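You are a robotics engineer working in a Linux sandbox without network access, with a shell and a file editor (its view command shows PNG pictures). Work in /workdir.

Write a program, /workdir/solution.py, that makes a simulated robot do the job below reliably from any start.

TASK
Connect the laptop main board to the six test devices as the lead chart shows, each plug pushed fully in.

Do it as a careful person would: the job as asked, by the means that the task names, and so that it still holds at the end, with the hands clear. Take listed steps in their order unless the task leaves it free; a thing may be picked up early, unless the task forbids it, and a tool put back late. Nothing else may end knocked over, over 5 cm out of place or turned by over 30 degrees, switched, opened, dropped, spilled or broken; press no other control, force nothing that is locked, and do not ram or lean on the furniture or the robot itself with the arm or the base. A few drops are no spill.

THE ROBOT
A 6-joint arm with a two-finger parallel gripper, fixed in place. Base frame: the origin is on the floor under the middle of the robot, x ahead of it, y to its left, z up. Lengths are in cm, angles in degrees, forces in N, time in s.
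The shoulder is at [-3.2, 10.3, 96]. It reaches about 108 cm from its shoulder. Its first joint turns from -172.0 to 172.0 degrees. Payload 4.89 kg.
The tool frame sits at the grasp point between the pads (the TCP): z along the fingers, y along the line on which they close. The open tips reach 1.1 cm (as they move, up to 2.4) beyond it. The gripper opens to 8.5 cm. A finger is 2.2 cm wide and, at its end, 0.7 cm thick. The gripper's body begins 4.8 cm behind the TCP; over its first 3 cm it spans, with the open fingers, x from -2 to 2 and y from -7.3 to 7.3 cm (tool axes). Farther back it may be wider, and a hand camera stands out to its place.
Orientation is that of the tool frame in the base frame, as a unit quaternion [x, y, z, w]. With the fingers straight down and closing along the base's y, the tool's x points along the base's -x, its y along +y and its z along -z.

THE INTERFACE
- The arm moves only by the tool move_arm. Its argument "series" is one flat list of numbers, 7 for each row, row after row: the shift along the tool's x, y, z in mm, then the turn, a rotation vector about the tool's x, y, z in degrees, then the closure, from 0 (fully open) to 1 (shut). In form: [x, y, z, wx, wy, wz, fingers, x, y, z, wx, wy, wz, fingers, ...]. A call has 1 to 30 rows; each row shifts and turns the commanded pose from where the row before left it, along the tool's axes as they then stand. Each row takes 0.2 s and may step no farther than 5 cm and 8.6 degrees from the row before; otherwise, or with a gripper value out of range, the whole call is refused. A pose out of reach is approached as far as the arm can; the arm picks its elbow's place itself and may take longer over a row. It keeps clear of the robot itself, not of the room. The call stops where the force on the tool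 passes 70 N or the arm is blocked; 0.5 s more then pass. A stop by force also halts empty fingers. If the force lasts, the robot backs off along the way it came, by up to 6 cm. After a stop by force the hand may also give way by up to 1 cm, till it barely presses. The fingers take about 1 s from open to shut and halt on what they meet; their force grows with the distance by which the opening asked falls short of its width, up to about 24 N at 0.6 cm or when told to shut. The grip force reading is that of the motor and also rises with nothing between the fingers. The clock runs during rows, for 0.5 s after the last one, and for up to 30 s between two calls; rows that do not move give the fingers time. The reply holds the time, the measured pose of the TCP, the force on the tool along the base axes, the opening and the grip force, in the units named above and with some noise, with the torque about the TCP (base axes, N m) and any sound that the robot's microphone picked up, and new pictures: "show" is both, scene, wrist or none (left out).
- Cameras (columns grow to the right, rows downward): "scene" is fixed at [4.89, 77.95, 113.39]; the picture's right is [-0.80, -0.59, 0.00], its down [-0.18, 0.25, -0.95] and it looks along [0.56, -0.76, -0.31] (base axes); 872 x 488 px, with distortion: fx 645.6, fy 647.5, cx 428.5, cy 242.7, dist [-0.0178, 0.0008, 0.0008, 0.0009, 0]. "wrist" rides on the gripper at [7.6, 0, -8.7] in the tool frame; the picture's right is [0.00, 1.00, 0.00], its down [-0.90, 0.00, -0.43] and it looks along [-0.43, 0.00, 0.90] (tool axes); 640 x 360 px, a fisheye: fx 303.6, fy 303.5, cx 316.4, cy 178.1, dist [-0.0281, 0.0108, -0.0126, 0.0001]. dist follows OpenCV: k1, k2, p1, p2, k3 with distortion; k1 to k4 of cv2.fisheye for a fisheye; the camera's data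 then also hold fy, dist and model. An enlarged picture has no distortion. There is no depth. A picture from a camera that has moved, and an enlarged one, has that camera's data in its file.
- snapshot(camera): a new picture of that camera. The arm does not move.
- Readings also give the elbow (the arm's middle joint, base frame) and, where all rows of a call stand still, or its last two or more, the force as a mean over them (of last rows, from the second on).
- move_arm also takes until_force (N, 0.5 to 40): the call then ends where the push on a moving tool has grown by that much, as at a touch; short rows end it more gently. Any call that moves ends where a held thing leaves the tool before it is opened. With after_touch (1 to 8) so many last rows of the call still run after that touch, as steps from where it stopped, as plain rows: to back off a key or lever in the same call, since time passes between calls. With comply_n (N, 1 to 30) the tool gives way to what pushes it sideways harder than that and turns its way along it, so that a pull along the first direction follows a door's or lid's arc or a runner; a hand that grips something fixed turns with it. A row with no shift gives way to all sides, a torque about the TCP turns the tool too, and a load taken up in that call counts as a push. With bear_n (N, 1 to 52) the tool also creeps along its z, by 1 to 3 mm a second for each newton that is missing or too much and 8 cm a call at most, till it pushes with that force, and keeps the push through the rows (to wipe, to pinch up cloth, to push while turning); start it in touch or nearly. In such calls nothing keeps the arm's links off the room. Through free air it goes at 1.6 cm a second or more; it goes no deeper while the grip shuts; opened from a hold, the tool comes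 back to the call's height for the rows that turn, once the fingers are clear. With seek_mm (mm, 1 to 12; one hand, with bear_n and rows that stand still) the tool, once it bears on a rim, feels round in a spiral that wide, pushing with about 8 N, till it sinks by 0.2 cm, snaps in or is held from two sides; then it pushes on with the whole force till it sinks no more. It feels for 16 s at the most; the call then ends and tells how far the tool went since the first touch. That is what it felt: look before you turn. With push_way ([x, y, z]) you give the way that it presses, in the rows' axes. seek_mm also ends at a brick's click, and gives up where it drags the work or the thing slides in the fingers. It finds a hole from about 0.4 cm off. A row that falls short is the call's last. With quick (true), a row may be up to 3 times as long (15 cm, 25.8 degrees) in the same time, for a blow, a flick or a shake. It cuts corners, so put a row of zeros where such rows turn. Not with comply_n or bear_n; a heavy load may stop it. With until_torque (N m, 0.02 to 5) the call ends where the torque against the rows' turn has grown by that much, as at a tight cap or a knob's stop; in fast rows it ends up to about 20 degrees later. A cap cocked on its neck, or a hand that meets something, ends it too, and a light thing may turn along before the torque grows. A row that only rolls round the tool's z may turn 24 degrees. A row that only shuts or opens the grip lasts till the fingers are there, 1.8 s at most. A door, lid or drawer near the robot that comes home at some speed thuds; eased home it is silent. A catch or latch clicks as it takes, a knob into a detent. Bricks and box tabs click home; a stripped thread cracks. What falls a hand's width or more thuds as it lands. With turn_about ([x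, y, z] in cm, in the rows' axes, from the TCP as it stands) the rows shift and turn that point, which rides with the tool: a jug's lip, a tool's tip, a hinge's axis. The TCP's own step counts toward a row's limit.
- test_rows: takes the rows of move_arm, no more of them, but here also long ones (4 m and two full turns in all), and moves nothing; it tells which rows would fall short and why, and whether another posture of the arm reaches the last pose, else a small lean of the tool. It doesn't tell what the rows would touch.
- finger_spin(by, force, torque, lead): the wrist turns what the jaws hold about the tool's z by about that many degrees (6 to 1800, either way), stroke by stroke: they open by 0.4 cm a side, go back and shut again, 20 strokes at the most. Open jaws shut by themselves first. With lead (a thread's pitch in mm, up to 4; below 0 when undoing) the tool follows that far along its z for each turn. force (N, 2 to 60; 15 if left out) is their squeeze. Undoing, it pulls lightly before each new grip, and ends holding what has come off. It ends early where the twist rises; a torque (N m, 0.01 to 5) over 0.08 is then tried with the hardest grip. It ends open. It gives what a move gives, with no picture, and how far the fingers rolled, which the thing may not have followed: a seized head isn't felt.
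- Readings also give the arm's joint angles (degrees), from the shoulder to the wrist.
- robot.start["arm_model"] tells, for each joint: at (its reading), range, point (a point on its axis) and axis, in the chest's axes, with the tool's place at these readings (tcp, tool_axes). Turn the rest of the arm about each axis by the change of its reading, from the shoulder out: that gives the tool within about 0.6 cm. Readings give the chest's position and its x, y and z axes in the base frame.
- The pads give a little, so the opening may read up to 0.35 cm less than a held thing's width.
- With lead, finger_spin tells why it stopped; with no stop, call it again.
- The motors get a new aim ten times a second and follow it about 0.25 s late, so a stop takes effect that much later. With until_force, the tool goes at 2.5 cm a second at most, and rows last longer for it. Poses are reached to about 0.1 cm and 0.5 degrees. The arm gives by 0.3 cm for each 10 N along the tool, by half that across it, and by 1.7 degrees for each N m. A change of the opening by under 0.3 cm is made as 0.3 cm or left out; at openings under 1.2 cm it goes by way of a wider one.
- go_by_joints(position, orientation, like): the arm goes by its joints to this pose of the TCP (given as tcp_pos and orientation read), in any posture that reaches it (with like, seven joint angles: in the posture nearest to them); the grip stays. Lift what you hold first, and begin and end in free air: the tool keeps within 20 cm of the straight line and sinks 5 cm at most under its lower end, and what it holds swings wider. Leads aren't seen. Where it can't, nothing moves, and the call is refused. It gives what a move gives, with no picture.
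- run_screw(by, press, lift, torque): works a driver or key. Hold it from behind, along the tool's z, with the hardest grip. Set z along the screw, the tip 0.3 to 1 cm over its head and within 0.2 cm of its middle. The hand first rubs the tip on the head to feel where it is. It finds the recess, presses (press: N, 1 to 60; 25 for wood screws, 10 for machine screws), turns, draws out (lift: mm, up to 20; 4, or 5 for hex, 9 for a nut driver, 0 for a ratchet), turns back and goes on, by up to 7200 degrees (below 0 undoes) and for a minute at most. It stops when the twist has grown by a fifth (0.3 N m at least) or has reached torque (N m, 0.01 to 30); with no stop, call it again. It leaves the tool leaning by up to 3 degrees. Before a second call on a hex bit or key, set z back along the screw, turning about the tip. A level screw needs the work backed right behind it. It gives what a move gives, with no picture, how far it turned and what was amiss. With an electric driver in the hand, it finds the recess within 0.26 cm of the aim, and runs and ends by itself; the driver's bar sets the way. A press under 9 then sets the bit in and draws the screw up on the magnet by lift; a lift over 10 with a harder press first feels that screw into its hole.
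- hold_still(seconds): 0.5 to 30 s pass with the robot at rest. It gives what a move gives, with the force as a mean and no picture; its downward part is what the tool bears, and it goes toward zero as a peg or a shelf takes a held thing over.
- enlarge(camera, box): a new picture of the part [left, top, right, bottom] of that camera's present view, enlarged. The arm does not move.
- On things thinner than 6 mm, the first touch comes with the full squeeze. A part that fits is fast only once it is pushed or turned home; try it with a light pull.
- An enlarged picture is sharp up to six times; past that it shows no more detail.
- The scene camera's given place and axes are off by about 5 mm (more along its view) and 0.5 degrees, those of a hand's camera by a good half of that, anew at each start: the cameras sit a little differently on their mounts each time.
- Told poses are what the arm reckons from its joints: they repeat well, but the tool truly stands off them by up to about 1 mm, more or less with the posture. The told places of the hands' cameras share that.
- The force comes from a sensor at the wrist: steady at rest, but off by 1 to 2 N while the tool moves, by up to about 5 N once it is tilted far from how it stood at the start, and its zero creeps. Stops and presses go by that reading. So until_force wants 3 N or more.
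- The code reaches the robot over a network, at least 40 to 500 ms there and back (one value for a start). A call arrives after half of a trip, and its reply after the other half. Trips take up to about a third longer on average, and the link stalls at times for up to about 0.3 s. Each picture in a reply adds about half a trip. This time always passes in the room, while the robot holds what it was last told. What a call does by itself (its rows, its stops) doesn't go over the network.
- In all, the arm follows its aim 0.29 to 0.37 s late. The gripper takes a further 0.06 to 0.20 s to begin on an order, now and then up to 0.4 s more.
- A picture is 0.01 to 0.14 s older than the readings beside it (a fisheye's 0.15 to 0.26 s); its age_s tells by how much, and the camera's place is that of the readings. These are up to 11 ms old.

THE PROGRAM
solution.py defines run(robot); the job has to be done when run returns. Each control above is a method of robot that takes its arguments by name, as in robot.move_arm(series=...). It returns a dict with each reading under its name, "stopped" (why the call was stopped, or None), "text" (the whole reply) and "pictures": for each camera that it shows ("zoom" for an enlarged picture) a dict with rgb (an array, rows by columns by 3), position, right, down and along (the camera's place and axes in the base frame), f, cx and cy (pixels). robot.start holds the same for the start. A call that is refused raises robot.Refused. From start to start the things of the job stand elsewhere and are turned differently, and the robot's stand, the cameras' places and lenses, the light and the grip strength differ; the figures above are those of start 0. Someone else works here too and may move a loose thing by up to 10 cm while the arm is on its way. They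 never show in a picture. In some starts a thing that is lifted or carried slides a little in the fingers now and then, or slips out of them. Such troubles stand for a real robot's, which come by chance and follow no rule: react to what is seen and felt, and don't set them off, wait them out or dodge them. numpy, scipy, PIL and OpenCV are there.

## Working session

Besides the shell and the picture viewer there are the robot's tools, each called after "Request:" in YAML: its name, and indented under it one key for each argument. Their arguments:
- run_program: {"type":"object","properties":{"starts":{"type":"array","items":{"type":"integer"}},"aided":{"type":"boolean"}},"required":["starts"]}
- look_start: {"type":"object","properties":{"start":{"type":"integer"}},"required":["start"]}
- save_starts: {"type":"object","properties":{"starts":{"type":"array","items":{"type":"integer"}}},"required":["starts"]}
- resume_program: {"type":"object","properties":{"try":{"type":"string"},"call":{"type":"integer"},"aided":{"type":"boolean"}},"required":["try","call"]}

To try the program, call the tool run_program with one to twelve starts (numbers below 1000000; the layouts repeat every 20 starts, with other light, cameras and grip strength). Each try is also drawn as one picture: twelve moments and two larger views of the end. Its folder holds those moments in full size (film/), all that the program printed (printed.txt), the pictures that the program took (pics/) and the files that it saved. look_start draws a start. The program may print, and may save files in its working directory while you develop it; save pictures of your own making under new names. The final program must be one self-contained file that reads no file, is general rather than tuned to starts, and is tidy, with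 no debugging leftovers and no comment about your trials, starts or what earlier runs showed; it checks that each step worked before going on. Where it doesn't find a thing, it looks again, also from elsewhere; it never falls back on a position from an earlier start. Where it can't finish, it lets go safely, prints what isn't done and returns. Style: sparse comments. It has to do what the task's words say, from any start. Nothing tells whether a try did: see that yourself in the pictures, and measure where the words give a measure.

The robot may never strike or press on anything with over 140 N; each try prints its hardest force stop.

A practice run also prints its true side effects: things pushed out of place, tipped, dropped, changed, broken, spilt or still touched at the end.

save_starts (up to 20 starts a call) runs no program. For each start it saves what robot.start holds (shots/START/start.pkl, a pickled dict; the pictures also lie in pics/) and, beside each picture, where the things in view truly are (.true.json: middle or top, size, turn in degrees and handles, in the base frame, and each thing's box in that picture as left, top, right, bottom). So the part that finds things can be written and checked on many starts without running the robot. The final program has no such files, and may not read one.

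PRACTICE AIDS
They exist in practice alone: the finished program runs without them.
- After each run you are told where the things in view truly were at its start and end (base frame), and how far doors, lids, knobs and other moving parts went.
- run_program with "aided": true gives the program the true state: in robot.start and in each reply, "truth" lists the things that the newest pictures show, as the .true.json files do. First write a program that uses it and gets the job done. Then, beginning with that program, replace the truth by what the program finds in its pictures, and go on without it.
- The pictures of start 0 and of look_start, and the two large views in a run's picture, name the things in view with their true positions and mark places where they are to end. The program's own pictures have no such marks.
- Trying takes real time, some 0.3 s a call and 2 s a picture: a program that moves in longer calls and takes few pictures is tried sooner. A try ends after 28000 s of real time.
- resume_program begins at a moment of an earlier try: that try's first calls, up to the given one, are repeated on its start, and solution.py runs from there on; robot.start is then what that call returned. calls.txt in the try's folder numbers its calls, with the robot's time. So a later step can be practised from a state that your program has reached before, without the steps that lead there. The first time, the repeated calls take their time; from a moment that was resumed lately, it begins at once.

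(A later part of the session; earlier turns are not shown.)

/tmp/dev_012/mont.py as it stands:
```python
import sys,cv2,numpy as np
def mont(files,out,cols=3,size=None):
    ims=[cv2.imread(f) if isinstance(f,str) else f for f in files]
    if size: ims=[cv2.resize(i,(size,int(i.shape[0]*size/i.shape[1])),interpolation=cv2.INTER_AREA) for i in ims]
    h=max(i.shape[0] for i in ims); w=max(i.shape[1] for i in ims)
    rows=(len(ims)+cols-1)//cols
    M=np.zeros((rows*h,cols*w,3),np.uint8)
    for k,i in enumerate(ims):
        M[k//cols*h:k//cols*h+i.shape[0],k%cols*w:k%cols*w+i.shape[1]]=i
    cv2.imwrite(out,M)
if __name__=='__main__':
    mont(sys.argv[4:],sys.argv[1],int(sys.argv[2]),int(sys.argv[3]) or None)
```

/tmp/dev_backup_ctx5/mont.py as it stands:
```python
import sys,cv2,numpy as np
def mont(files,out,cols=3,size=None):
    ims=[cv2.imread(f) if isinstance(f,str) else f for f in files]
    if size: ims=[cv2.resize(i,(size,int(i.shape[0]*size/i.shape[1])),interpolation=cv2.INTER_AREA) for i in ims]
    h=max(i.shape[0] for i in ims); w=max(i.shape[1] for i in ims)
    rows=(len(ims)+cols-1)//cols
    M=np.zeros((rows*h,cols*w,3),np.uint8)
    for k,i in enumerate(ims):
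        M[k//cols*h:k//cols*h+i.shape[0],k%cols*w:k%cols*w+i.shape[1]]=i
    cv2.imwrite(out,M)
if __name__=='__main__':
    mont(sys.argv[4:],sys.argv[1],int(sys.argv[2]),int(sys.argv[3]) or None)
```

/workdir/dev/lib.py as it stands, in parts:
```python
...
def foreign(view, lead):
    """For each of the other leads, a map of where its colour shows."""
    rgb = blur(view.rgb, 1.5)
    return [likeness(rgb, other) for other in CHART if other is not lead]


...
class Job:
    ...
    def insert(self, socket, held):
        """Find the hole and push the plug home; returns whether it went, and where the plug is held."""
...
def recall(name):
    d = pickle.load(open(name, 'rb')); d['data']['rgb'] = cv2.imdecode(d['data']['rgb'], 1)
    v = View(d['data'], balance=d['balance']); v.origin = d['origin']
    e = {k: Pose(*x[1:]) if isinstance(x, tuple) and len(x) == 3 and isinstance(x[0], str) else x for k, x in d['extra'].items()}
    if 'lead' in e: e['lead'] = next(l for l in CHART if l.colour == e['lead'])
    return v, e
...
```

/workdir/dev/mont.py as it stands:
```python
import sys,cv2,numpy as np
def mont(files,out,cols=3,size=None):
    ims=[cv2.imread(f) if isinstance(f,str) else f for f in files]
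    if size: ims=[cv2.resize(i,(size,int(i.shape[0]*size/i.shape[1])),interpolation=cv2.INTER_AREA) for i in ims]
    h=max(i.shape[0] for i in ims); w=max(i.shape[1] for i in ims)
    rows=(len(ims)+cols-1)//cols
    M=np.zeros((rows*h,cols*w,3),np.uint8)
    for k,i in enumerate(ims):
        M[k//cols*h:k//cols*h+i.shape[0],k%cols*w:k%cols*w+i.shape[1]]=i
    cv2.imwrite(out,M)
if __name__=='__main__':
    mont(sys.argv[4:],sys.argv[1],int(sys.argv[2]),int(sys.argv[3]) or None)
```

Request:
run_program:
  starts: [500013,511133,522209,533314,544407,555501,566603,577704,588806,599908,610012,621118]

```text
start 500013: the program ran to its end; ended at 841 s after 641 calls; force stops 0; side effects: none; picture: runs/025_start500013/film.png
truly, at the start (base frame, cm): red test lead middle [65.9, 36.9, 74.3]; red plug middle [70.3, 30.9, 74.5], turned -111.0 degrees; red plug middle [73.2, 38.3, 74.5], turned -111.0 degrees; blue test lead middle [61.9, 32.7, 74.2]; blue plug middle [72.2, 22.6, 74.5], turned -90.0 degrees; blue plug middle [72.2, 42.9, 74.5], turned -90.0 degrees; yellow test lead middle [59.7, 32.5, 74.2]; yellow plug middle [74.3, 16.6, 74.6], turned -87.0 degrees; yellow plug middle [73.3, 49.2, 74.6], turned -88.0 degrees; white test lead middle [52.5, 0.0, 73.1]; white plug middle [64.7, 18.9, 74.5], turned -78.0 degrees; white plug middle [67.4, -15.2, 74.4], turned -86.0 degrees; orange test lead middle [58.6, 5.9, 74.2]; orange plug middle [72.0, 11.1, 74.4], turned -114.0 degrees; orange plug middle [63.9, -7.5, 74.4], turned -113.0 degrees; green test lead middle [58.3, 5.4, 74.3]
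truly, at the end (base frame, cm): red test lead middle [71.4, 30.2, 77.0]; red plug middle [77.7, 26.2, 77.6], turned -90.0 degrees; red plug middle [77.7, 34.2, 77.6], turned -90.0 degrees; blue test lead middle [67.7, 33.0, 75.2]; blue plug middle [77.6, 22.6, 77.5], turned -90.0 degrees; blue plug middle [77.7, 42.9, 77.6], turned -90.0 degrees; yellow test lead middle [69.4, 29.1, 76.3]; yellow plug middle [77.9, 51.6, 77.6], turned -90.0 degrees; yellow plug middle [77.9, 19.0, 77.6], turned -90.0 degrees; white test lead middle [63.6, -1.2, 75.3]; white plug middle [77.7, 15.4, 77.6], turned -90.0 degrees; white plug middle [77.6, -17.3, 77.6], turned -90.0 degrees; orange test lead middle [67.6, 1.7, 75.6]; orange plug middle [77.5, 11.8, 77.6], turned -90.0 degrees; orange plug middle [77.5, -8.5, 77.6], turned -90.0 degrees; green test lead middle [71.4, 4.2, 77.3]
tries [1, 1, 3, 2, 1, 1, 1, 1, 1, 1, 1, 3]
All twelve plugs are in.

start 511133: the program ran to its end; ended at 768 s after 596 calls; force stops 0; side effects: none; picture: runs/025_start511133/film.png
truly, at the start (base frame, cm): red test lead middle [65.9, 37.0, 74.3]; red plug middle [70.3, 30.9, 74.5], turned -111.0 degrees; red plug middle [73.2, 38.4, 74.5], turned -111.0 degrees; blue test lead middle [61.9, 32.8, 74.2]; blue plug middle [72.1, 22.6, 74.5], turned -90.0 degrees; blue plug middle [72.1, 42.9, 74.5], turned -90.0 degrees; yellow test lead middle [59.7, 32.5, 74.2]; yellow plug middle [74.3, 16.6, 74.6], turned -87.0 degrees; yellow plug middle [73.3, 49.2, 74.6], turned -88.0 degrees; white test lead middle [52.5, 0.0, 73.1]; white plug middle [64.7, 18.9, 74.5], turned -78.0 degrees; white plug middle [67.4, -15.1, 74.4], turned -86.0 degrees; orange test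 lead middle [58.6, 5.9, 74.2]; orange plug middle [72.0, 11.1, 74.4], turned -114.0 degrees; orange plug middle [63.9, -7.5, 74.4], turned -113.0 degrees; green test lead middle [58.3, 5.5, 74.3]
truly, at the end (base frame, cm): red test lead middle [71.4, 30.2, 77.2]; red plug middle [77.7, 26.2, 77.6], turned -90.0 degrees; red plug middle [77.7, 34.2, 77.6], turned -90.0 degrees; blue test lead middle [67.6, 32.7, 75.5]; blue plug middle [77.6, 22.6, 77.6], turned -90.0 degrees; blue plug middle [77.6, 42.9, 77.6], turned -90.0 degrees; yellow test lead middle [65.8, 32.5, 75.3]; yellow plug middle [77.9, 19.0, 77.6], turned -90.0 degrees; yellow plug middle [77.9, 51.6, 77.6], turned -90.0 degrees; white test lead middle [63.7, -1.5, 75.1]; white plug middle [77.6, 15.4, 77.5], turned -90.0 degrees; white plug middle [77.7, -17.2, 77.6], turned -90.0 degrees; orange test lead middle [67.6, 1.7, 75.6]; orange plug middle [77.5, 11.8, 77.6], turned -90.0 degrees; orange plug middle [77.5, -8.5, 77.6], turned -90.0 degrees; green test lead middle [71.4, 4.2, 77.2]
tries [1, 1, 4, 2, 1, 1, 1, 1, 1, 1, 1, 1]
All twelve plugs are in.

start 522209: the program ran to its end; ended at 786 s after 500 calls; force stops 0; side effects: none; picture: runs/025_start522209/film.png
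truly, at the start (base frame, cm): red test lead middle [64.1, 28.0, 74.3]; red plug middle [71.9, 27.3, 74.5], turned -58.0 degrees; red plug middle [67.7, 34.0, 74.5], turned -58.0 degrees; blue test lead middle [57.2, 36.1, 74.2]; blue plug middle [65.4, 24.2, 74.5], turned -101.0 degrees; blue plug middle [69.3, 44.1, 74.5], turned -101.0 degrees; yellow test lead middle [56.2, 34.6, 74.2]; yellow plug middle [72.2, 20.0, 74.6], turned -83.0 degrees; yellow plug middle [68.4, 52.4, 74.6], turned -83.0 degrees; white test lead middle [52.1, 1.3, 73.4]; white plug middle [68.0, 15.5, 74.4], turned -98.0 degrees; white plug middle [63.7, -16.8, 74.4], turned -98.0 degrees; orange test lead middle [61.7, -2.1, 74.2]; orange plug middle [69.1, 10.2, 74.4], turned -76.0 degrees; orange plug middle [74.1, -9.4, 74.4], turned -76.0 degrees; green test lead middle [64.7, 0.1, 74.3]
truly, at the end (base frame, cm): red test lead middle [71.5, 31.0, 77.1]; red plug middle [77.7, 26.2, 77.6], turned -90.0 degrees; red plug middle [77.7, 34.2, 77.6], turned -90.0 degrees; blue test lead middle [67.6, 32.7, 75.6]; blue plug middle [77.6, 22.6, 77.6], turned -90.0 degrees; blue plug middle [77.6, 42.9, 77.6], turned -90.0 degrees; yellow test lead middle [63.7, 34.6, 75.2]; yellow plug middle [77.9, 19.0, 77.6], turned -90.0 degrees; yellow plug middle [77.9, 51.6, 77.6], turned -90.0 degrees; white test lead middle [63.7, -0.2, 75.3]; white plug middle [77.7, 15.4, 77.6], turned -90.0 degrees; white plug middle [77.7, -17.2, 77.6], turned -90.0 degrees; orange test lead middle [67.6, 1.7, 75.6]; orange plug middle [77.5, 11.8, 77.6], turned -90.0 degrees; orange plug middle [77.5, -8.5, 77.6], turned -90.0 degrees; green test lead middle [71.4, 4.2, 77.4]
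tries [1, 1, 1, 1, 2, 1, 1, 1, 1, 1, 1, 1]
All twelve plugs are in.

start 533314: the program ran to its end; ended at 674 s after 471 calls; force stops 0; side effects: none; picture: runs/025_start533314/film.png
truly, at the start (base frame, cm): red test lead middle [57.4, 26.5, 74.3]; red plug middle [64.6, 24.6, 74.5], turned -72.0 degrees; red plug middle [62.2, 32.2, 74.5], turned -72.0 degrees; blue test lead middle [46.2, 32.5, 74.2]; blue plug middle [56.4, 21.8, 74.5], turned -96.0 degrees; blue plug middle [56.7, 42.0, 74.5], turned -94.0 degrees; yellow test lead middle [46.7, 27.2, 74.3]; yellow plug middle [65.1, 15.9, 74.6], turned -72.0 degrees; yellow plug middle [55.6, 47.1, 74.6], turned -70.0 degrees; white test lead middle [45.8, -1.5, 74.3]; white plug middle [58.7, 15.5, 74.4], turned -91.0 degrees; white plug middle [60.3, -17.4, 74.4], turned -87.0 degrees; orange test lead middle [47.6, 1.6, 74.2]; orange plug middle [58.5, 11.0, 74.4], turned -94.0 degrees; orange plug middle [57.1, -9.2, 74.4], turned -94.0 degrees; green test lead middle [56.8, 7.9, 74.3]
truly, at the end (base frame, cm): red test lead middle [61.4, 30.2, 77.1]; red plug middle [67.7, 26.2, 77.6], turned -90.0 degrees; red plug middle [67.7, 34.2, 77.6], turned -90.0 degrees; blue test lead middle [57.6, 32.6, 75.5]; blue plug middle [67.6, 22.6, 77.5], turned -90.0 degrees; blue plug middle [67.7, 42.9, 77.6], turned -90.0 degrees; yellow test lead middle [54.7, 31.8, 75.2]; yellow plug middle [67.8, 18.9, 77.6], turned -89.0 degrees; yellow plug middle [67.9, 51.6, 77.6], turned -90.0 degrees; white test lead middle [53.9, -0.2, 75.2]; white plug middle [67.7, 15.4, 77.6], turned -90.0 degrees; white plug middle [67.6, -17.2, 77.6], turned -90.0 degrees; orange test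 lead middle [57.6, 1.7, 75.6]; orange plug middle [67.5, 11.8, 77.6], turned -90.0 degrees; orange plug middle [67.5, -8.5, 77.6], turned -90.0 degrees; green test lead middle [61.5, 3.3, 77.3]
tries [1, 1, 1, 1, 1, 1, 1, 1, 1, 1, 1, 1]
All twelve plugs are in.

start 544407: the program ran to its end; ended at 1135 s after 802 calls; force stops 0; side effects: none; picture: runs/025_start544407/film.png
truly, at the start (base frame, cm): red test lead middle [59.6, 20.7, 74.3]; red plug middle [66.4, 17.5, 74.5], turned -83.0 degrees; red plug middle [65.4, 25.4, 74.5], turned -83.0 degrees; blue test lead middle [57.1, 23.1, 74.2]; blue plug middle [67.1, 12.7, 74.5], turned -91.0 degrees; blue plug middle [67.6, 33.0, 74.5], turned -91.0 degrees; yellow test lead middle [51.1, 25.4, 74.2]; yellow plug middle [65.4, 9.3, 74.6], turned -89.0 degrees; yellow plug middle [65.0, 41.9, 74.6], turned -89.0 degrees; white test lead middle [53.9, -8.0, 74.2]; white plug middle [70.8, 5.3, 74.4], turned -95.0 degrees; white plug middle [65.0, -26.7, 74.4], turned -101.0 degrees; orange test lead middle [55.9, -9.0, 74.2]; orange plug middle [68.1, -1.4, 74.4], turned -104.0 degrees; orange plug middle [63.5, -21.2, 74.4], turned -103.0 degrees; green test lead middle [54.4, -1.4, 74.5]
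truly, at the end (base frame, cm): red test lead middle [69.8, 18.4, 77.0]; red plug middle [72.7, 24.2, 77.6], turned -90.0 degrees; red plug middle [72.7, 16.2, 77.5], turned -90.0 degrees; blue test lead middle [62.5, 22.4, 75.4]; blue plug middle [72.6, 12.6, 77.6], turned -90.0 degrees; blue plug middle [72.6, 32.9, 77.5], turned -90.0 degrees; yellow test lead middle [58.6, 24.8, 75.1]; yellow plug middle [72.9, 9.0, 77.6], turned -90.0 degrees; yellow plug middle [72.9, 41.6, 77.6], turned -90.0 degrees; white test lead middle [58.6, -10.0, 75.2]; white plug middle [72.7, 5.4, 77.6], turned -90.0 degrees; white plug middle [72.5, -27.0, 77.5], turned -98.0 degrees; orange test lead middle [64.9, -10.4, 75.9]; orange plug middle [72.5, 1.8, 77.6], turned -90.0 degrees; orange plug middle [72.1, -26.9, 74.4], turned -126.0 degrees; green test lead middle [66.4, -6.0, 77.0]
tries [2, 1, 1, 1, 1, 4, 1, 4, 1, 2, 3, 1]
Not connected: DISK DOCK, LOAD TESTER

start 555501: the program ran to its end; ended at 809 s after 469 calls; force stops 0; side effects: none; picture: runs/025_start555501/film.png
truly, at the start (base frame, cm): red test lead middle [63.5, 20.2, 74.3]; red plug middle [70.9, 18.9, 74.5], turned -68.0 degrees; red plug middle [67.8, 26.3, 74.5], turned -68.0 degrees; blue test lead middle [61.9, 22.7, 74.2]; blue plug middle [72.2, 12.6, 74.5], turned -90.0 degrees; blue plug middle [72.2, 32.9, 74.5], turned -90.0 degrees; yellow test lead middle [51.5, 24.3, 72.9]; yellow plug middle [64.9, 7.6, 74.6], turned -92.0 degrees; yellow plug middle [65.8, 40.2, 74.6], turned -92.0 degrees; white test lead middle [56.2, -9.0, 74.2]; white plug middle [72.0, 5.5, 74.4], turned -97.0 degrees; white plug middle [68.1, -26.8, 74.4], turned -97.0 degrees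; orange test lead middle [58.0, -9.5, 74.2]; orange plug middle [67.1, 1.6, 74.4], turned -84.0 degrees; orange plug middle [69.3, -18.5, 74.4], turned -84.0 degrees; green test lead middle [63.3, -4.4, 74.3]
truly, at the end (base frame, cm): red test lead middle [71.4, 20.2, 77.3]; red plug middle [77.7, 16.2, 77.6], turned -90.0 degrees; red plug middle [77.7, 24.2, 77.6], turned -90.0 degrees; blue test lead middle [67.6, 22.7, 75.6]; blue plug middle [77.7, 12.6, 77.6], turned -90.0 degrees; blue plug middle [77.7, 32.9, 77.6], turned -90.0 degrees; yellow test lead middle [63.7, 24.7, 75.1]; yellow plug middle [77.9, 9.0, 77.6], turned -90.0 degrees; yellow plug middle [77.9, 41.6, 77.6], turned -90.0 degrees; white test lead middle [63.6, -10.5, 75.2]; white plug middle [77.7, 5.4, 77.6], turned -90.0 degrees; white plug middle [77.6, -27.2, 77.6], turned -90.0 degrees; orange test lead middle [67.6, -8.3, 75.6]; orange plug middle [77.5, 1.8, 77.6], turned -90.0 degrees; orange plug middle [77.5, -18.5, 77.6], turned -90.0 degrees; green test lead middle [71.4, -5.8, 77.3]
tries [1, 1, 1, 1, 1, 1, 1, 1, 1, 1, 1, 1]
All twelve plugs are in.

start 566603: the program ran to its end; ended at 657 s after 480 calls; force stops 0; side effects: none; picture: runs/025_start566603/film.png
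truly, at the start (base frame, cm): red test lead middle [60.9, 22.9, 74.3]; red plug middle [66.3, 17.6, 74.5], turned -102.0 degrees; red plug middle [68.0, 25.4, 74.5], turned -102.0 degrees; blue test lead middle [56.9, 22.5, 74.2]; blue plug middle [67.5, 12.6, 74.5], turned -89.0 degrees; blue plug middle [67.0, 32.9, 74.5], turned -89.0 degrees; yellow test lead middle [51.4, 24.3, 74.2]; yellow plug middle [69.1, 8.3, 74.6], turned -76.0 degrees; yellow plug middle [61.5, 39.9, 74.6], turned -76.0 degrees; white test lead middle [47.6, -9.9, 73.2]; white plug middle [60.6, 7.1, 74.4], turned -87.0 degrees; white plug middle [62.2, -25.5, 74.4], turned -87.0 degrees; orange test lead middle [59.0, -6.9, 74.2]; orange plug middle [71.6, 0.1, 74.4], turned -106.0 degrees; orange plug middle [66.0, -19.4, 74.4], turned -106.0 degrees; green test lead middle [56.0, -5.7, 74.6]
truly, at the end (base frame, cm): red test lead middle [66.4, 20.2, 77.3]; red plug middle [72.7, 16.2, 77.6], turned -90.0 degrees; red plug middle [72.7, 24.2, 77.6], turned -90.0 degrees; blue test lead middle [62.6, 22.7, 75.5]; blue plug middle [72.7, 12.6, 77.6], turned -90.0 degrees; blue plug middle [72.6, 32.9, 77.5], turned -90.0 degrees; yellow test lead middle [58.9, 27.5, 75.2]; yellow plug middle [72.9, 9.0, 77.6], turned -90.0 degrees; yellow plug middle [72.9, 41.6, 77.6], turned -90.0 degrees; white test lead middle [58.6, -10.3, 75.3]; white plug middle [72.7, 5.4, 77.6], turned -90.0 degrees; white plug middle [72.6, -27.2, 77.6], turned -90.0 degrees; orange test lead middle [62.6, -8.3, 75.6]; orange plug middle [72.5, 1.8, 77.6], turned -90.0 degrees; orange plug middle [72.5, -18.5, 77.6], turned -90.0 degrees; green test lead middle [66.4, -5.8, 77.3]
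tries [1, 1, 1, 1, 1, 1, 1, 1, 1, 1, 1, 1]
All twelve plugs are in.

start 577704: the program ran to its end; ended at 638 s after 463 calls; force stops 0; side effects: none; picture: runs/025_start577704/film.png
truly, at the start (base frame, cm): red test lead middle [61.1, 27.7, 74.3]; red plug middle [68.6, 27.0, 74.5], turned -63.0 degrees; red plug middle [64.9, 34.1, 74.5], turned -63.0 degrees; blue test lead middle [55.8, 32.9, 74.2]; blue plug middle [65.7, 22.4, 74.5], turned -92.0 degrees; blue plug middle [66.4, 42.7, 74.5], turned -92.0 degrees; yellow test lead middle [55.9, 33.6, 74.2]; yellow plug middle [70.7, 15.9, 74.6], turned -88.0 degrees; yellow plug middle [69.6, 48.5, 74.6], turned -88.0 degrees; white test lead middle [49.6, -3.7, 74.1]; white plug middle [59.2, 15.5, 74.4], turned -76.0 degrees; white plug middle [67.1, -16.1, 74.4], turned -76.0 degrees; orange test lead middle [54.7, -0.1, 74.2]; orange plug middle [63.4, 11.4, 74.4], turned -82.0 degrees; orange plug middle [66.2, -8.6, 74.4], turned -82.0 degrees; green test lead middle [63.0, 0.7, 74.3]
truly, at the end (base frame, cm): red test lead middle [66.4, 30.2, 77.1]; red plug middle [72.7, 26.2, 77.5], turned -90.0 degrees; red plug middle [72.7, 34.2, 77.6], turned -90.0 degrees; blue test lead middle [62.6, 32.7, 75.6]; blue plug middle [72.6, 22.6, 77.6], turned -90.0 degrees; blue plug middle [72.6, 42.9, 77.6], turned -90.0 degrees; yellow test lead middle [58.5, 36.0, 75.1]; yellow plug middle [72.8, 19.0, 77.6], turned -90.0 degrees; yellow plug middle [72.9, 51.6, 77.6], turned -90.0 degrees; white test lead middle [58.6, -1.3, 75.3]; white plug middle [72.7, 15.4, 77.6], turned -90.0 degrees; white plug middle [72.7, -17.2, 77.6], turned -90.0 degrees; orange test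 lead middle [62.6, 1.7, 75.6]; orange plug middle [72.5, 11.8, 77.6], turned -90.0 degrees; orange plug middle [72.5, -8.5, 77.6], turned -90.0 degrees; green test lead middle [66.4, 4.2, 77.3]
tries [1, 1, 1, 1, 1, 1, 1, 1, 1, 1, 1, 1]
All twelve plugs are in.

start 588806: the program ran to its end; ended at 783 s after 480 calls; force stops 0; side effects: none; picture: runs/025_start588806/film.png
truly, at the start (base frame, cm): red test lead middle [73.7, 28.4, 74.3]; red plug middle [80.3, 24.8, 74.5], turned -86.0 degrees; red plug middle [79.7, 32.8, 74.5], turned -86.0 degrees; blue test lead middle [63.3, 36.5, 74.2]; blue plug middle [69.7, 23.5, 74.5], turned -109.0 degrees; blue plug middle [76.3, 42.7, 74.5], turned -109.0 degrees; yellow test lead middle [65.7, 35.0, 74.4]; yellow plug middle [79.6, 19.0, 74.6], turned -90.0 degrees; yellow plug middle [79.6, 51.6, 74.6], turned -88.0 degrees; white test lead middle [56.9, -2.7, 73.0]; white plug middle [69.6, 14.4, 74.4], turned -86.0 degrees; white plug middle [71.6, -18.1, 74.4], turned -86.0 degrees; orange test lead middle [65.2, 2.6, 74.2]; orange plug middle [75.7, 12.5, 74.4], turned -92.0 degrees; orange plug middle [75.1, -7.8, 74.4], turned -92.0 degrees; green test lead middle [70.4, -1.2, 74.3]
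truly, at the end (base frame, cm): red test lead middle [76.3, 30.2, 77.3]; red plug middle [82.7, 26.2, 77.6], turned -90.0 degrees; red plug middle [82.7, 34.2, 77.7], turned -90.0 degrees; blue test lead middle [72.6, 32.7, 75.6]; blue plug middle [82.6, 22.6, 77.6], turned -90.0 degrees; blue plug middle [82.6, 42.9, 77.6], turned -90.0 degrees; yellow test lead middle [68.6, 34.7, 75.2]; yellow plug middle [82.9, 19.0, 77.6], turned -90.0 degrees; yellow plug middle [82.9, 51.6, 77.6], turned -90.0 degrees; white test lead middle [68.6, -0.7, 75.3]; white plug middle [82.6, 15.4, 77.6], turned -90.0 degrees; white plug middle [82.7, -17.2, 77.6], turned -90.0 degrees; orange test lead middle [72.6, 1.7, 75.6]; orange plug middle [82.5, 11.8, 77.6], turned -90.0 degrees; orange plug middle [82.5, -8.5, 77.6], turned -90.0 degrees; green test lead middle [76.4, 4.2, 77.3]
tries [1, 1, 1, 1, 1, 1, 1, 1, 1, 1, 1, 1]
All twelve plugs are in.

start 599908: the program ran to its end; ended at 710 s after 465 calls; force stops 0; side effects: none; picture: runs/025_start599908/film.png
truly, at the start (base frame, cm): red test lead middle [74.3, 22.0, 74.3]; red plug middle [79.7, 16.8, 74.5], turned -101.0 degrees; red plug middle [81.2, 24.7, 74.5], turned -101.0 degrees; blue test lead middle [71.9, 22.8, 74.2]; blue plug middle [82.1, 12.6, 74.5], turned -90.0 degrees; blue plug middle [82.1, 32.9, 74.5], turned -90.0 degrees; yellow test lead middle [63.8, 23.7, 73.9]; yellow plug middle [79.3, 8.8, 74.6], turned -85.0 degrees; yellow plug middle [76.4, 41.3, 74.6], turned -85.0 degrees; white test lead middle [62.8, -11.4, 73.2]; white plug middle [75.9, 5.5, 74.4], turned -88.0 degrees; white plug middle [77.2, -27.1, 74.4], turned -88.0 degrees; orange test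 lead middle [67.4, -6.7, 74.2]; orange plug middle [78.9, 1.9, 74.4], turned -98.0 degrees; orange plug middle [76.1, -18.2, 74.4], turned -98.0 degrees; green test lead middle [75.7, -4.2, 74.3]
truly, at the end (base frame, cm): red test lead middle [81.4, 20.2, 77.0]; red plug middle [87.7, 16.2, 77.6], turned -90.0 degrees; red plug middle [87.7, 24.2, 77.5], turned -90.0 degrees; blue test lead middle [77.6, 22.7, 75.5]; blue plug middle [87.6, 12.6, 77.6], turned -90.0 degrees; blue plug middle [87.6, 32.9, 77.6], turned -90.0 degrees; yellow test lead middle [73.6, 24.6, 75.1]; yellow plug middle [87.9, 9.0, 77.6], turned -90.0 degrees; yellow plug middle [87.8, 41.6, 77.6], turned -90.0 degrees; white test lead middle [73.6, -10.5, 75.2]; white plug middle [87.7, 5.4, 77.6], turned -90.0 degrees; white plug middle [87.7, -27.2, 77.6], turned -90.0 degrees; orange test lead middle [77.6, -8.3, 75.6]; orange plug middle [87.5, 1.8, 77.6], turned -90.0 degrees; orange plug middle [87.5, -18.5, 77.6], turned -90.0 degrees; green test lead middle [81.4, -5.8, 77.3]
tries [1, 1, 1, 1, 1, 1, 1, 1, 1, 1, 1, 1]
All twelve plugs are in.

start 610012: the program ran to its end; ended at 754 s after 473 calls; force stops 0; side effects: none; picture: runs/025_start610012/film.png
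truly, at the start (base frame, cm): red test lead middle [70.1, 21.7, 74.3]; red plug middle [77.6, 21.4, 74.5], turned -60.0 degrees; red plug middle [73.6, 28.3, 74.5], turned -60.0 degrees; blue test lead middle [65.3, 23.2, 74.2]; blue plug middle [75.3, 12.7, 74.5], turned -92.0 degrees; blue plug middle [75.9, 33.0, 74.5], turned -92.0 degrees; yellow test lead middle [64.6, 24.6, 74.2]; yellow plug middle [79.7, 7.3, 74.6], turned -87.0 degrees; yellow plug middle [78.1, 39.8, 74.6], turned -87.0 degrees; white test lead middle [59.0, -11.7, 74.1]; white plug middle [70.9, 6.2, 74.4], turned -83.0 degrees; white plug middle [74.8, -26.2, 74.4], turned -83.0 degrees; orange test lead middle [66.9, -6.6, 74.2]; orange plug middle [79.7, 0.1, 74.4], turned -107.0 degrees; orange plug middle [73.7, -19.3, 74.4], turned -107.0 degrees; green test lead middle [70.3, -7.1, 74.3]
truly, at the end (base frame, cm): red test lead middle [76.4, 20.2, 77.1]; red plug middle [82.7, 16.2, 77.6], turned -90.0 degrees; red plug middle [82.7, 24.2, 77.6], turned -90.0 degrees; blue test lead middle [72.6, 22.7, 75.5]; blue plug middle [82.6, 12.6, 77.6], turned -90.0 degrees; blue plug middle [82.6, 32.9, 77.5], turned -90.0 degrees; yellow test lead middle [68.5, 26.0, 75.2]; yellow plug middle [82.9, 9.0, 77.6], turned -90.0 degrees; yellow plug middle [82.9, 41.6, 77.6], turned -90.0 degrees; white test lead middle [68.6, -10.7, 75.2]; white plug middle [82.7, 5.4, 77.6], turned -90.0 degrees; white plug middle [82.7, -27.2, 77.6], turned -90.0 degrees; orange test lead middle [72.6, -8.3, 75.6]; orange plug middle [82.5, 1.8, 77.6], turned -90.0 degrees; orange plug middle [82.5, -18.5, 77.6], turned -90.0 degrees; green test lead middle [76.4, -5.8, 77.3]
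tries [1, 1, 1, 1, 1, 1, 1, 1, 1, 1, 1, 1]
All twelve plugs are in.

start 621118: the program ran to its end; ended at 761 s after 470 calls; force stops 0; side effects: none; picture: runs/025_start621118/film.png
truly, at the start (base frame, cm): red test lead middle [73.5, 24.7, 74.3]; red plug middle [77.9, 18.7, 74.5], turned -112.0 degrees; red plug middle [80.8, 26.1, 74.5], turned -112.0 degrees; blue test lead middle [68.9, 20.8, 74.2]; blue plug middle [80.9, 12.6, 74.5], turned -80.0 degrees; blue plug middle [77.2, 32.6, 74.5], turned -80.0 degrees; yellow test lead middle [69.2, 22.6, 74.2]; yellow plug middle [85.1, 4.9, 74.6], turned -84.0 degrees; yellow plug middle [81.7, 37.3, 74.6], turned -84.0 degrees; white test lead middle [65.7, -14.5, 74.2]; white plug middle [75.5, 4.5, 74.4], turned -77.0 degrees; white plug middle [83.1, -27.2, 74.4], turned -77.0 degrees; orange test lead middle [69.5, -8.9, 74.2]; orange plug middle [80.3, 0.7, 74.4], turned -93.0 degrees; orange plug middle [79.1, -19.6, 74.4], turned -93.0 degrees; green test lead middle [71.2, -6.3, 74.3]
truly, at the end (base frame, cm): red test lead middle [81.4, 20.2, 77.1]; red plug middle [87.7, 16.2, 77.6], turned -90.0 degrees; red plug middle [87.7, 24.2, 77.6], turned -90.0 degrees; blue test lead middle [77.6, 22.7, 75.5]; blue plug middle [87.6, 12.6, 77.6], turned -90.0 degrees; blue plug middle [87.6, 32.9, 77.6], turned -90.0 degrees; yellow test lead middle [73.5, 26.9, 75.1]; yellow plug middle [87.9, 9.0, 77.6], turned -90.0 degrees; yellow plug middle [87.8, 41.6, 77.5], turned -90.0 degrees; white test lead middle [73.6, -11.0, 75.2]; white plug middle [87.7, 5.4, 77.6], turned -90.0 degrees; white plug middle [87.7, -27.2, 77.6], turned -90.0 degrees; orange test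 lead middle [77.6, -8.3, 75.6]; orange plug middle [87.5, 1.8, 77.6], turned -90.0 degrees; orange plug middle [87.5, -18.5, 77.6], turned -90.0 degrees; green test lead middle [81.4, -5.8, 77.3]
tries [1, 1, 1, 1, 1, 1, 1, 1, 1, 1, 1, 1]
All twelve plugs are in.
```

```bash
cd /workdir && python3 dev/events.py runs/025_start544407 | cut -c1-200; grep -n "=====" runs/025_start544407/log.txt
```

```text
## runs/025_start544407 mount [ 0.37 -0.15 -0.19] 0.77 [13 socket looks 12
POWER red t 48.60
      0 pushes
        room [ 1.04 -0.45  0.5   0.25] [0.
      cable 0.00 0.03 0.06 0.09 0.12 0.15 0.19 0.21 0.24
      put down [66.96 20.9  74.55][ 0.1 -0.   0. ]
AUDIO green t 279.50
      0 pushes
        room [ 0.74 -0.45  0.25  0.5 ] [0.
      cable 0.00 0.03 0.07 0.14 0.20 0.27 0.36 0.44 0.47
      put down [63.98 -1.9  74.45][ 0.1 -0.   0. ]
AUDIO green t 359.20
        room [ 0.47 -0.45  0.5   0.5 ] [0.
      snagged? 0.09
BENCH SUPPLY red t 410.10
      0 pushes
        room [ 1.2  -0.45  0.5   0.25] [0.
      cable 0.00 0.03 0.06 0.09 0.12 0.16 0.18 0.21 0.24
      put down [66.95 29.5  74.55][ 0.1 -0.   0. ]
LOAD TESTER orange t 487.80
      0 pushes
        room [ 0.86 -0.45  0.25  0.25] [0.
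      cable 0.00 0.03 0.06 0.09 0.12 0.15 0.18 0.21 0.24
      put down [ 64.   -17.85  74.4 ][ 0.1 -0.   0. ]
TEST SPEAKER green t 520.80
      inspect [ 66.94 -12.05  74.45][-31.9  -0.    0. ] -> [ 66.94 -12.02  74.59][-30.8  -6.5   0.1] 1.00 d105_look  offer [66.79, -11.95]
TEST MONITOR blue t 574.40
      0 pushes
        room [0.74 0.   0.5  0.5 ] [0.74 0
      cable 0.12 0.06 0.06 0.09 0.12 0.15 0.18 0.21 0.27
      put down [66.95 27.6  74.55][ 0.1 -0.   0. ]
NETWORK HUB yellow t 604.00
        room [0.18 0.   0.5  0.25] [0.   0
      down [-0.02 -0.04  0.21] [-2.1  0.1  3.6] 2.16
      grip 1.40 24.50 [-1.   -1.25  4.44]
      at grip [-0.13  0.    0.18][ 0.   0.8 -0.2] 0.72 d123_grip
      in hand [ 0.07  0.01 -0.02][ 0.1  4.1 -0.2] 0.95 d124_hand
LOAD TESTER orange t 659.50
      0 pushes
      approach (20, np.float64(20.0))
      grip 1.60 24.60 [-6.39 -7.28  0.66]
      cable 0.00 0.03 0.06 0.09 0.12 0.15 0.18 0.21 0.24
TEST MONITOR blue t 696.40
      0 pushes
        room [ 1.48 -0.45  0.5   0.5 ] [0.
      STOP stopped in row 5: the force on the tool changed by as much as was asked; the commanded pose now
      down [-0.08  0.03  0.87] [-1.3  0.3  1.4] 3.05
      cable 0.52 0.47 0.41 0.33 0.27 0.17 0.18 0.21 0.24
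      STOP stopped in row 5: the force on the tool changed by as much as was asked; the commanded pose now
      down [ 0.06 -0.02  0.5 ] [-0.5  0.9  0.8] 1.51
BENCH SUPPLY red t 724.80
      0 pushes
      approach None
BENCH SUPPLY red t 733.20
        room [ 0.14 -0.45  0.5   0.25] [0.
LOAD TESTER orange t 849.40
      0 pushes
      approach (28, np.float64(0.0))
      inspect [ 72.36 -27.14  74.4 ][-35.9  -0.    0. ] -> [ 72.16 -26.99  74.38][-35.3  -0.4   1.1] 0.88 d162_look  offer [71.21, -26.29]
        room [0.54 0.   0.5  0.5 ] [0.   0
LOAD TESTER orange t 864.00
      0 pushes
      approach (28, np.float64(0.0))
      inspect [ 72.31 -27.14  74.4 ][-35.9  -0.    0. ] -> [ 72.08 -26.95  74.46][-34.8  -1.2  -0.1] 0.87 d167_look  offer [71.21, -26.29]
        room [ 0.58 -0.45  0.5   0.5 ] [0.
      check DISK DOCK 0.25 [-0.25  0.14  0.  ][-0.1  0.   0. ] 0.35 d179_check
      check LOAD TESTER -0.00 [ 0.   -0.02  0.  ][ 0. -0. -0.] 0.06 d180_check
      check POWER 0.06 [-0.06  0.01  0.  ][-0.  0. -0.] 0.06 d187_check
POWER red t 946.50
      0 pushes
      at grip [ 0.06 -0.02  0.  ][-0.  0. -0.] 0.33 d200_grip
      snagged? 0.43
      put down [65.45 29.85 74.55][ 0.1 -0.   0. ]
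POWER red t 975.40
        room [0.22 0.   0.25 0.5 ] [0.26 0
      down [ 0.02 -0.02  0.22] [ 1.6 -0.2  4.3] 1.85
      grip 1.12 24.50 [2.51 1.31 5.03]
      at grip [ 0.36 -0.04  0.  ][ 0.  0. -0.] 1.00 d207_grip
      in hand [ 0.34 -0.01  0.  ][ 0.  0. -0.] 0.89 d208_hand
      slid [-0.33 -0.01  0.08]
DISK DOCK white t 1037.10
      0 pushes
      inspect [72.17  6.41 74.55][ 0.1 -0.   0. ] -> [71.4   6.8  76.18][-6.2 -4.4 -3.4] 0.48 d214_look d215_look offer [72.17, 6.41]
DISK DOCK white t 1056.40
      0 pushes
      inspect [72.18  3.66 74.55][-5.9 -0.   0. ] -> [71.31  3.61 75.22][-2.2  2.2 -2. ] 0.47 d220_look d221_look offer [72.18, 3.66]
LOAD TESTER orange t 1075.80
      0 pushes
      inspect [72.08 -0.19 74.55][-3.9 -0.   0. ] -> [72.02  0.29 75.44][-2.3  0.2 -0.4] 0.14 d226_look d227_look offer [72.08, -0.19]
      check DISK DOCK 0.29 [-0.29  0.14  0.  ][-0.1  0.1  0. ] 0.36 d235_check
      check LOAD TESTER 0.00 [-0.    0.08 -0.  ][ 0.  0. -0.] 0.05 d236_check
29:===== POWER red t 48.60
50:===== VIDEO blue t 80.30
80:===== NETWORK yellow t 129.70
110:===== USB white t 184.60
138:===== TYPE C orange t 230.50
164:===== AUDIO green t 279.50
181:===== POWER red t 311.50
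207:===== AUDIO green t 359.20
234:===== BENCH SUPPLY red t 410.10
249:===== DISK DOCK white t 442.60
273:===== LOAD TESTER orange t 487.80
287:===== TEST SPEAKER green t 520.80
312:===== TEST MONITOR blue t 574.40
325:===== NETWORK HUB yellow t 604.00
349:===== LOAD TESTER orange t 659.50
361:===== TEST MONITOR blue t 696.40
374:===== BENCH SUPPLY red t 724.80
380:===== BENCH SUPPLY red t 733.20
402:===== TEST MONITOR blue t 802.20
422:===== LOAD TESTER orange t 849.40
428:===== LOAD TESTER orange t 864.00
454:===== POWER red t 946.50
467:===== POWER red t 975.40
489:===== DISK DOCK white t 1037.10
495:===== DISK DOCK white t 1056.40
500:===== LOAD TESTER orange t 1075.80
```

View /workdir/runs/025_start544407/film.png

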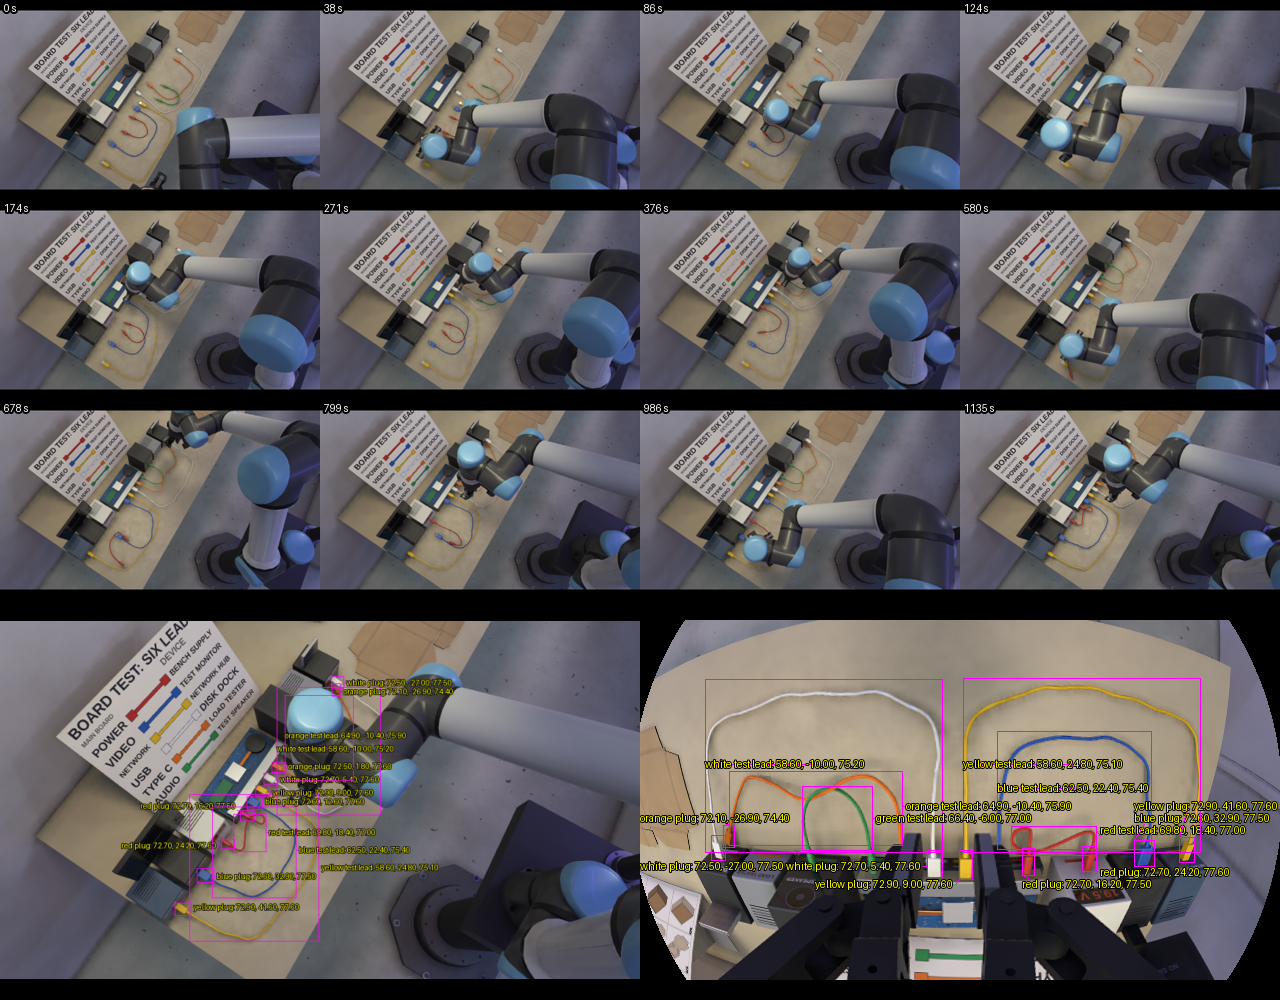

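```bash
cd /workdir && sed -n '1,3p;29,36p;164,172p;234,241p;273,280p;312,319p' runs/025_start544407/log.txt | grep -v offer | cut -c1-200
```

```text
board 0.80 [74.   6.8 74. ][ 0. -0.  0.] [131. 123. 105.]
mount [ 0.37 -0.15 -0.19] 0.77 [130. 121. 104.] d001_mount
socket red [73.95 16.17 77.6 ][-0.  0. -0.] 1.00 d002_socket
===== POWER red t 48.60
  approach (13, np.float64(-0.0))
inspect [66.41 17.45 74.55][ 6.1 -0.   0. ] -> [66.33 17.46 74.51][ 6.7  0.6 -0. ] 1.00 d017_look d018_look
  room [ 1.04 -0.45  0.5   0.25] [0.55 0.69 0.57 0.62 0.45 0.62 0.45 0.53]
  cable 0.00 0.03 0.06 0.09 0.12 0.15 0.19 0.21 0.24
  down [-0.05  0.01 -0.  ] [-0.9  0.4  0.1] 1.43
  grip 0.36 24.50 [-0.64  0.2  -0.07]
  put down [66.96 20.9  74.55][ 0.1 -0.   0. ]
===== AUDIO green t 279.50
  approach (13, np.float64(-0.0))
inspect [60.18  3.15 74.45][ 6.1 -0.   0. ] -> [60.15  3.15 74.38][5.4 0.6 0. ] 0.98 d057_look d058_look
  room [ 0.74 -0.45  0.25  0.5 ] [0.1  0.64 0.08 0.67 0.11 0.59 0.08 0.59]
  cable 0.00 0.03 0.07 0.14 0.20 0.27 0.36 0.44 0.47
  down [-0.01  0.01 -0.04] [ 0.1  0.2 -0.4] 1.51
  grip 0.36 25.40 [ 0.02  0.22 -0.15]
  put down [63.98 -1.9  74.45][ 0.1 -0.   0. ]
d062_plan d063_plan d064_plan
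===== BENCH SUPPLY red t 410.10
  approach (13, np.float64(-0.0))
inspect [66.9  26.05 74.55][36.1 -0.   0. ] -> [66.95 26.09 74.55][35.7  0.8 -0. ] 0.97 d081_look d082_look
  room [ 1.2  -0.45  0.5   0.25] [0.48 0.84 0.54 0.75 0.38 0.85 0.44 0.75]
  cable 0.00 0.03 0.06 0.09 0.12 0.16 0.18 0.21 0.24
  down [0.06 0.07 0.05] [ 0.2  0.7 -0.1] 1.51
  grip 0.31 21.20 [ 0.04  0.4  -0.22]
  put down [66.95 29.5  74.55][ 0.1 -0.   0. ]
===== LOAD TESTER orange t 487.80
  approach (13, np.float64(0.0))
inspect [ 64.05 -21.5   74.4 ][-19.9  -0.    0. ] -> [ 63.74 -21.38  74.39][-19.7  -1.6   1.2] 1.00 d097_look d098_look
  room [ 0.86 -0.45  0.25  0.25] [0.54 0.46 0.46 0.39 0.53 0.41 0.43 0.33]
  cable 0.00 0.03 0.06 0.09 0.12 0.15 0.18 0.21 0.24
  down [ 0.06 -0.11  0.01] [ 0.1  0.5 -0.2] 1.51
  grip 0.36 21.60 [ 0.23  0.35 -0.08]
  put down [ 64.   -17.85  74.4 ][ 0.1 -0.   0. ]
===== TEST MONITOR blue t 574.40
  approach (13, np.float64(-0.0))
inspect [67.9  33.11 74.55][ 0.1 -0.   0. ] -> [67.68 33.14 74.53][-0.4 -0.6 -0.4] 0.84 d113_look d114_look
  room [0.74 0.   0.5  0.5 ] [0.74 0.   0.74 0.   0.97 0.14 0.94 0.19]
  cable 0.12 0.06 0.06 0.09 0.12 0.15 0.18 0.21 0.27
  down [ 0.06 -0.08  0.03] [0.1 0.6 0.1] 1.51
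  grip 0.31 25.10 [0.11 0.64 0.01]
  put down [66.95 27.6  74.55][ 0.1 -0.   0. ]
```

```bash
cd /workdir && cat > /tmp/fm.py <<'E'
import sys,glob; sys.path.insert(0,'dev')
from lib import *
from mont import mont
ims=[]
for n in sys.argv[1:]:
    v,e=recall(n); lead=e['lead']
    im=v.data['rgb'][...,::-1].copy()
    m=np.max(foreign(v,lead),0)
    ims+= [im, cv2.cvtColor((m*255).astype(np.uint8),cv2.COLOR_GRAY2BGR)]
    print(n, np.median(v.rgb.reshape(-1,3),0), np.percentile(v.rgb[...,2],[50,75,90,99]))
mont(ims,'v/a.png',4,380)
E
R=runs/025_start544407; python3 /tmp/fm.py $R/d017_look.pkl $R/d018_look.pkl $R/d057_look.pkl $R/d058_look.pkl $R/d097_look.pkl $R/d098_look.pkl
```

```text
runs/025_start544407/d017_look.pkl [1.14 1.12 1.17] [1.17 1.31 1.38 1.69]
runs/025_start544407/d018_look.pkl [0.87 0.9  1.01] [1.01 1.19 1.3  1.61]
runs/025_start544407/d057_look.pkl [1.14 1.14 1.15] [1.15 1.27 1.31 1.73]
runs/025_start544407/d058_look.pkl [1.1  1.12 1.16] [1.16 1.32 1.38 1.9 ]
runs/025_start544407/d097_look.pkl [1.13 1.13 1.16] [1.16 1.24 1.27 1.3 ]
runs/025_start544407/d098_look.pkl [1.12 1.12 1.17] [1.17 1.27 1.31 1.36]
```

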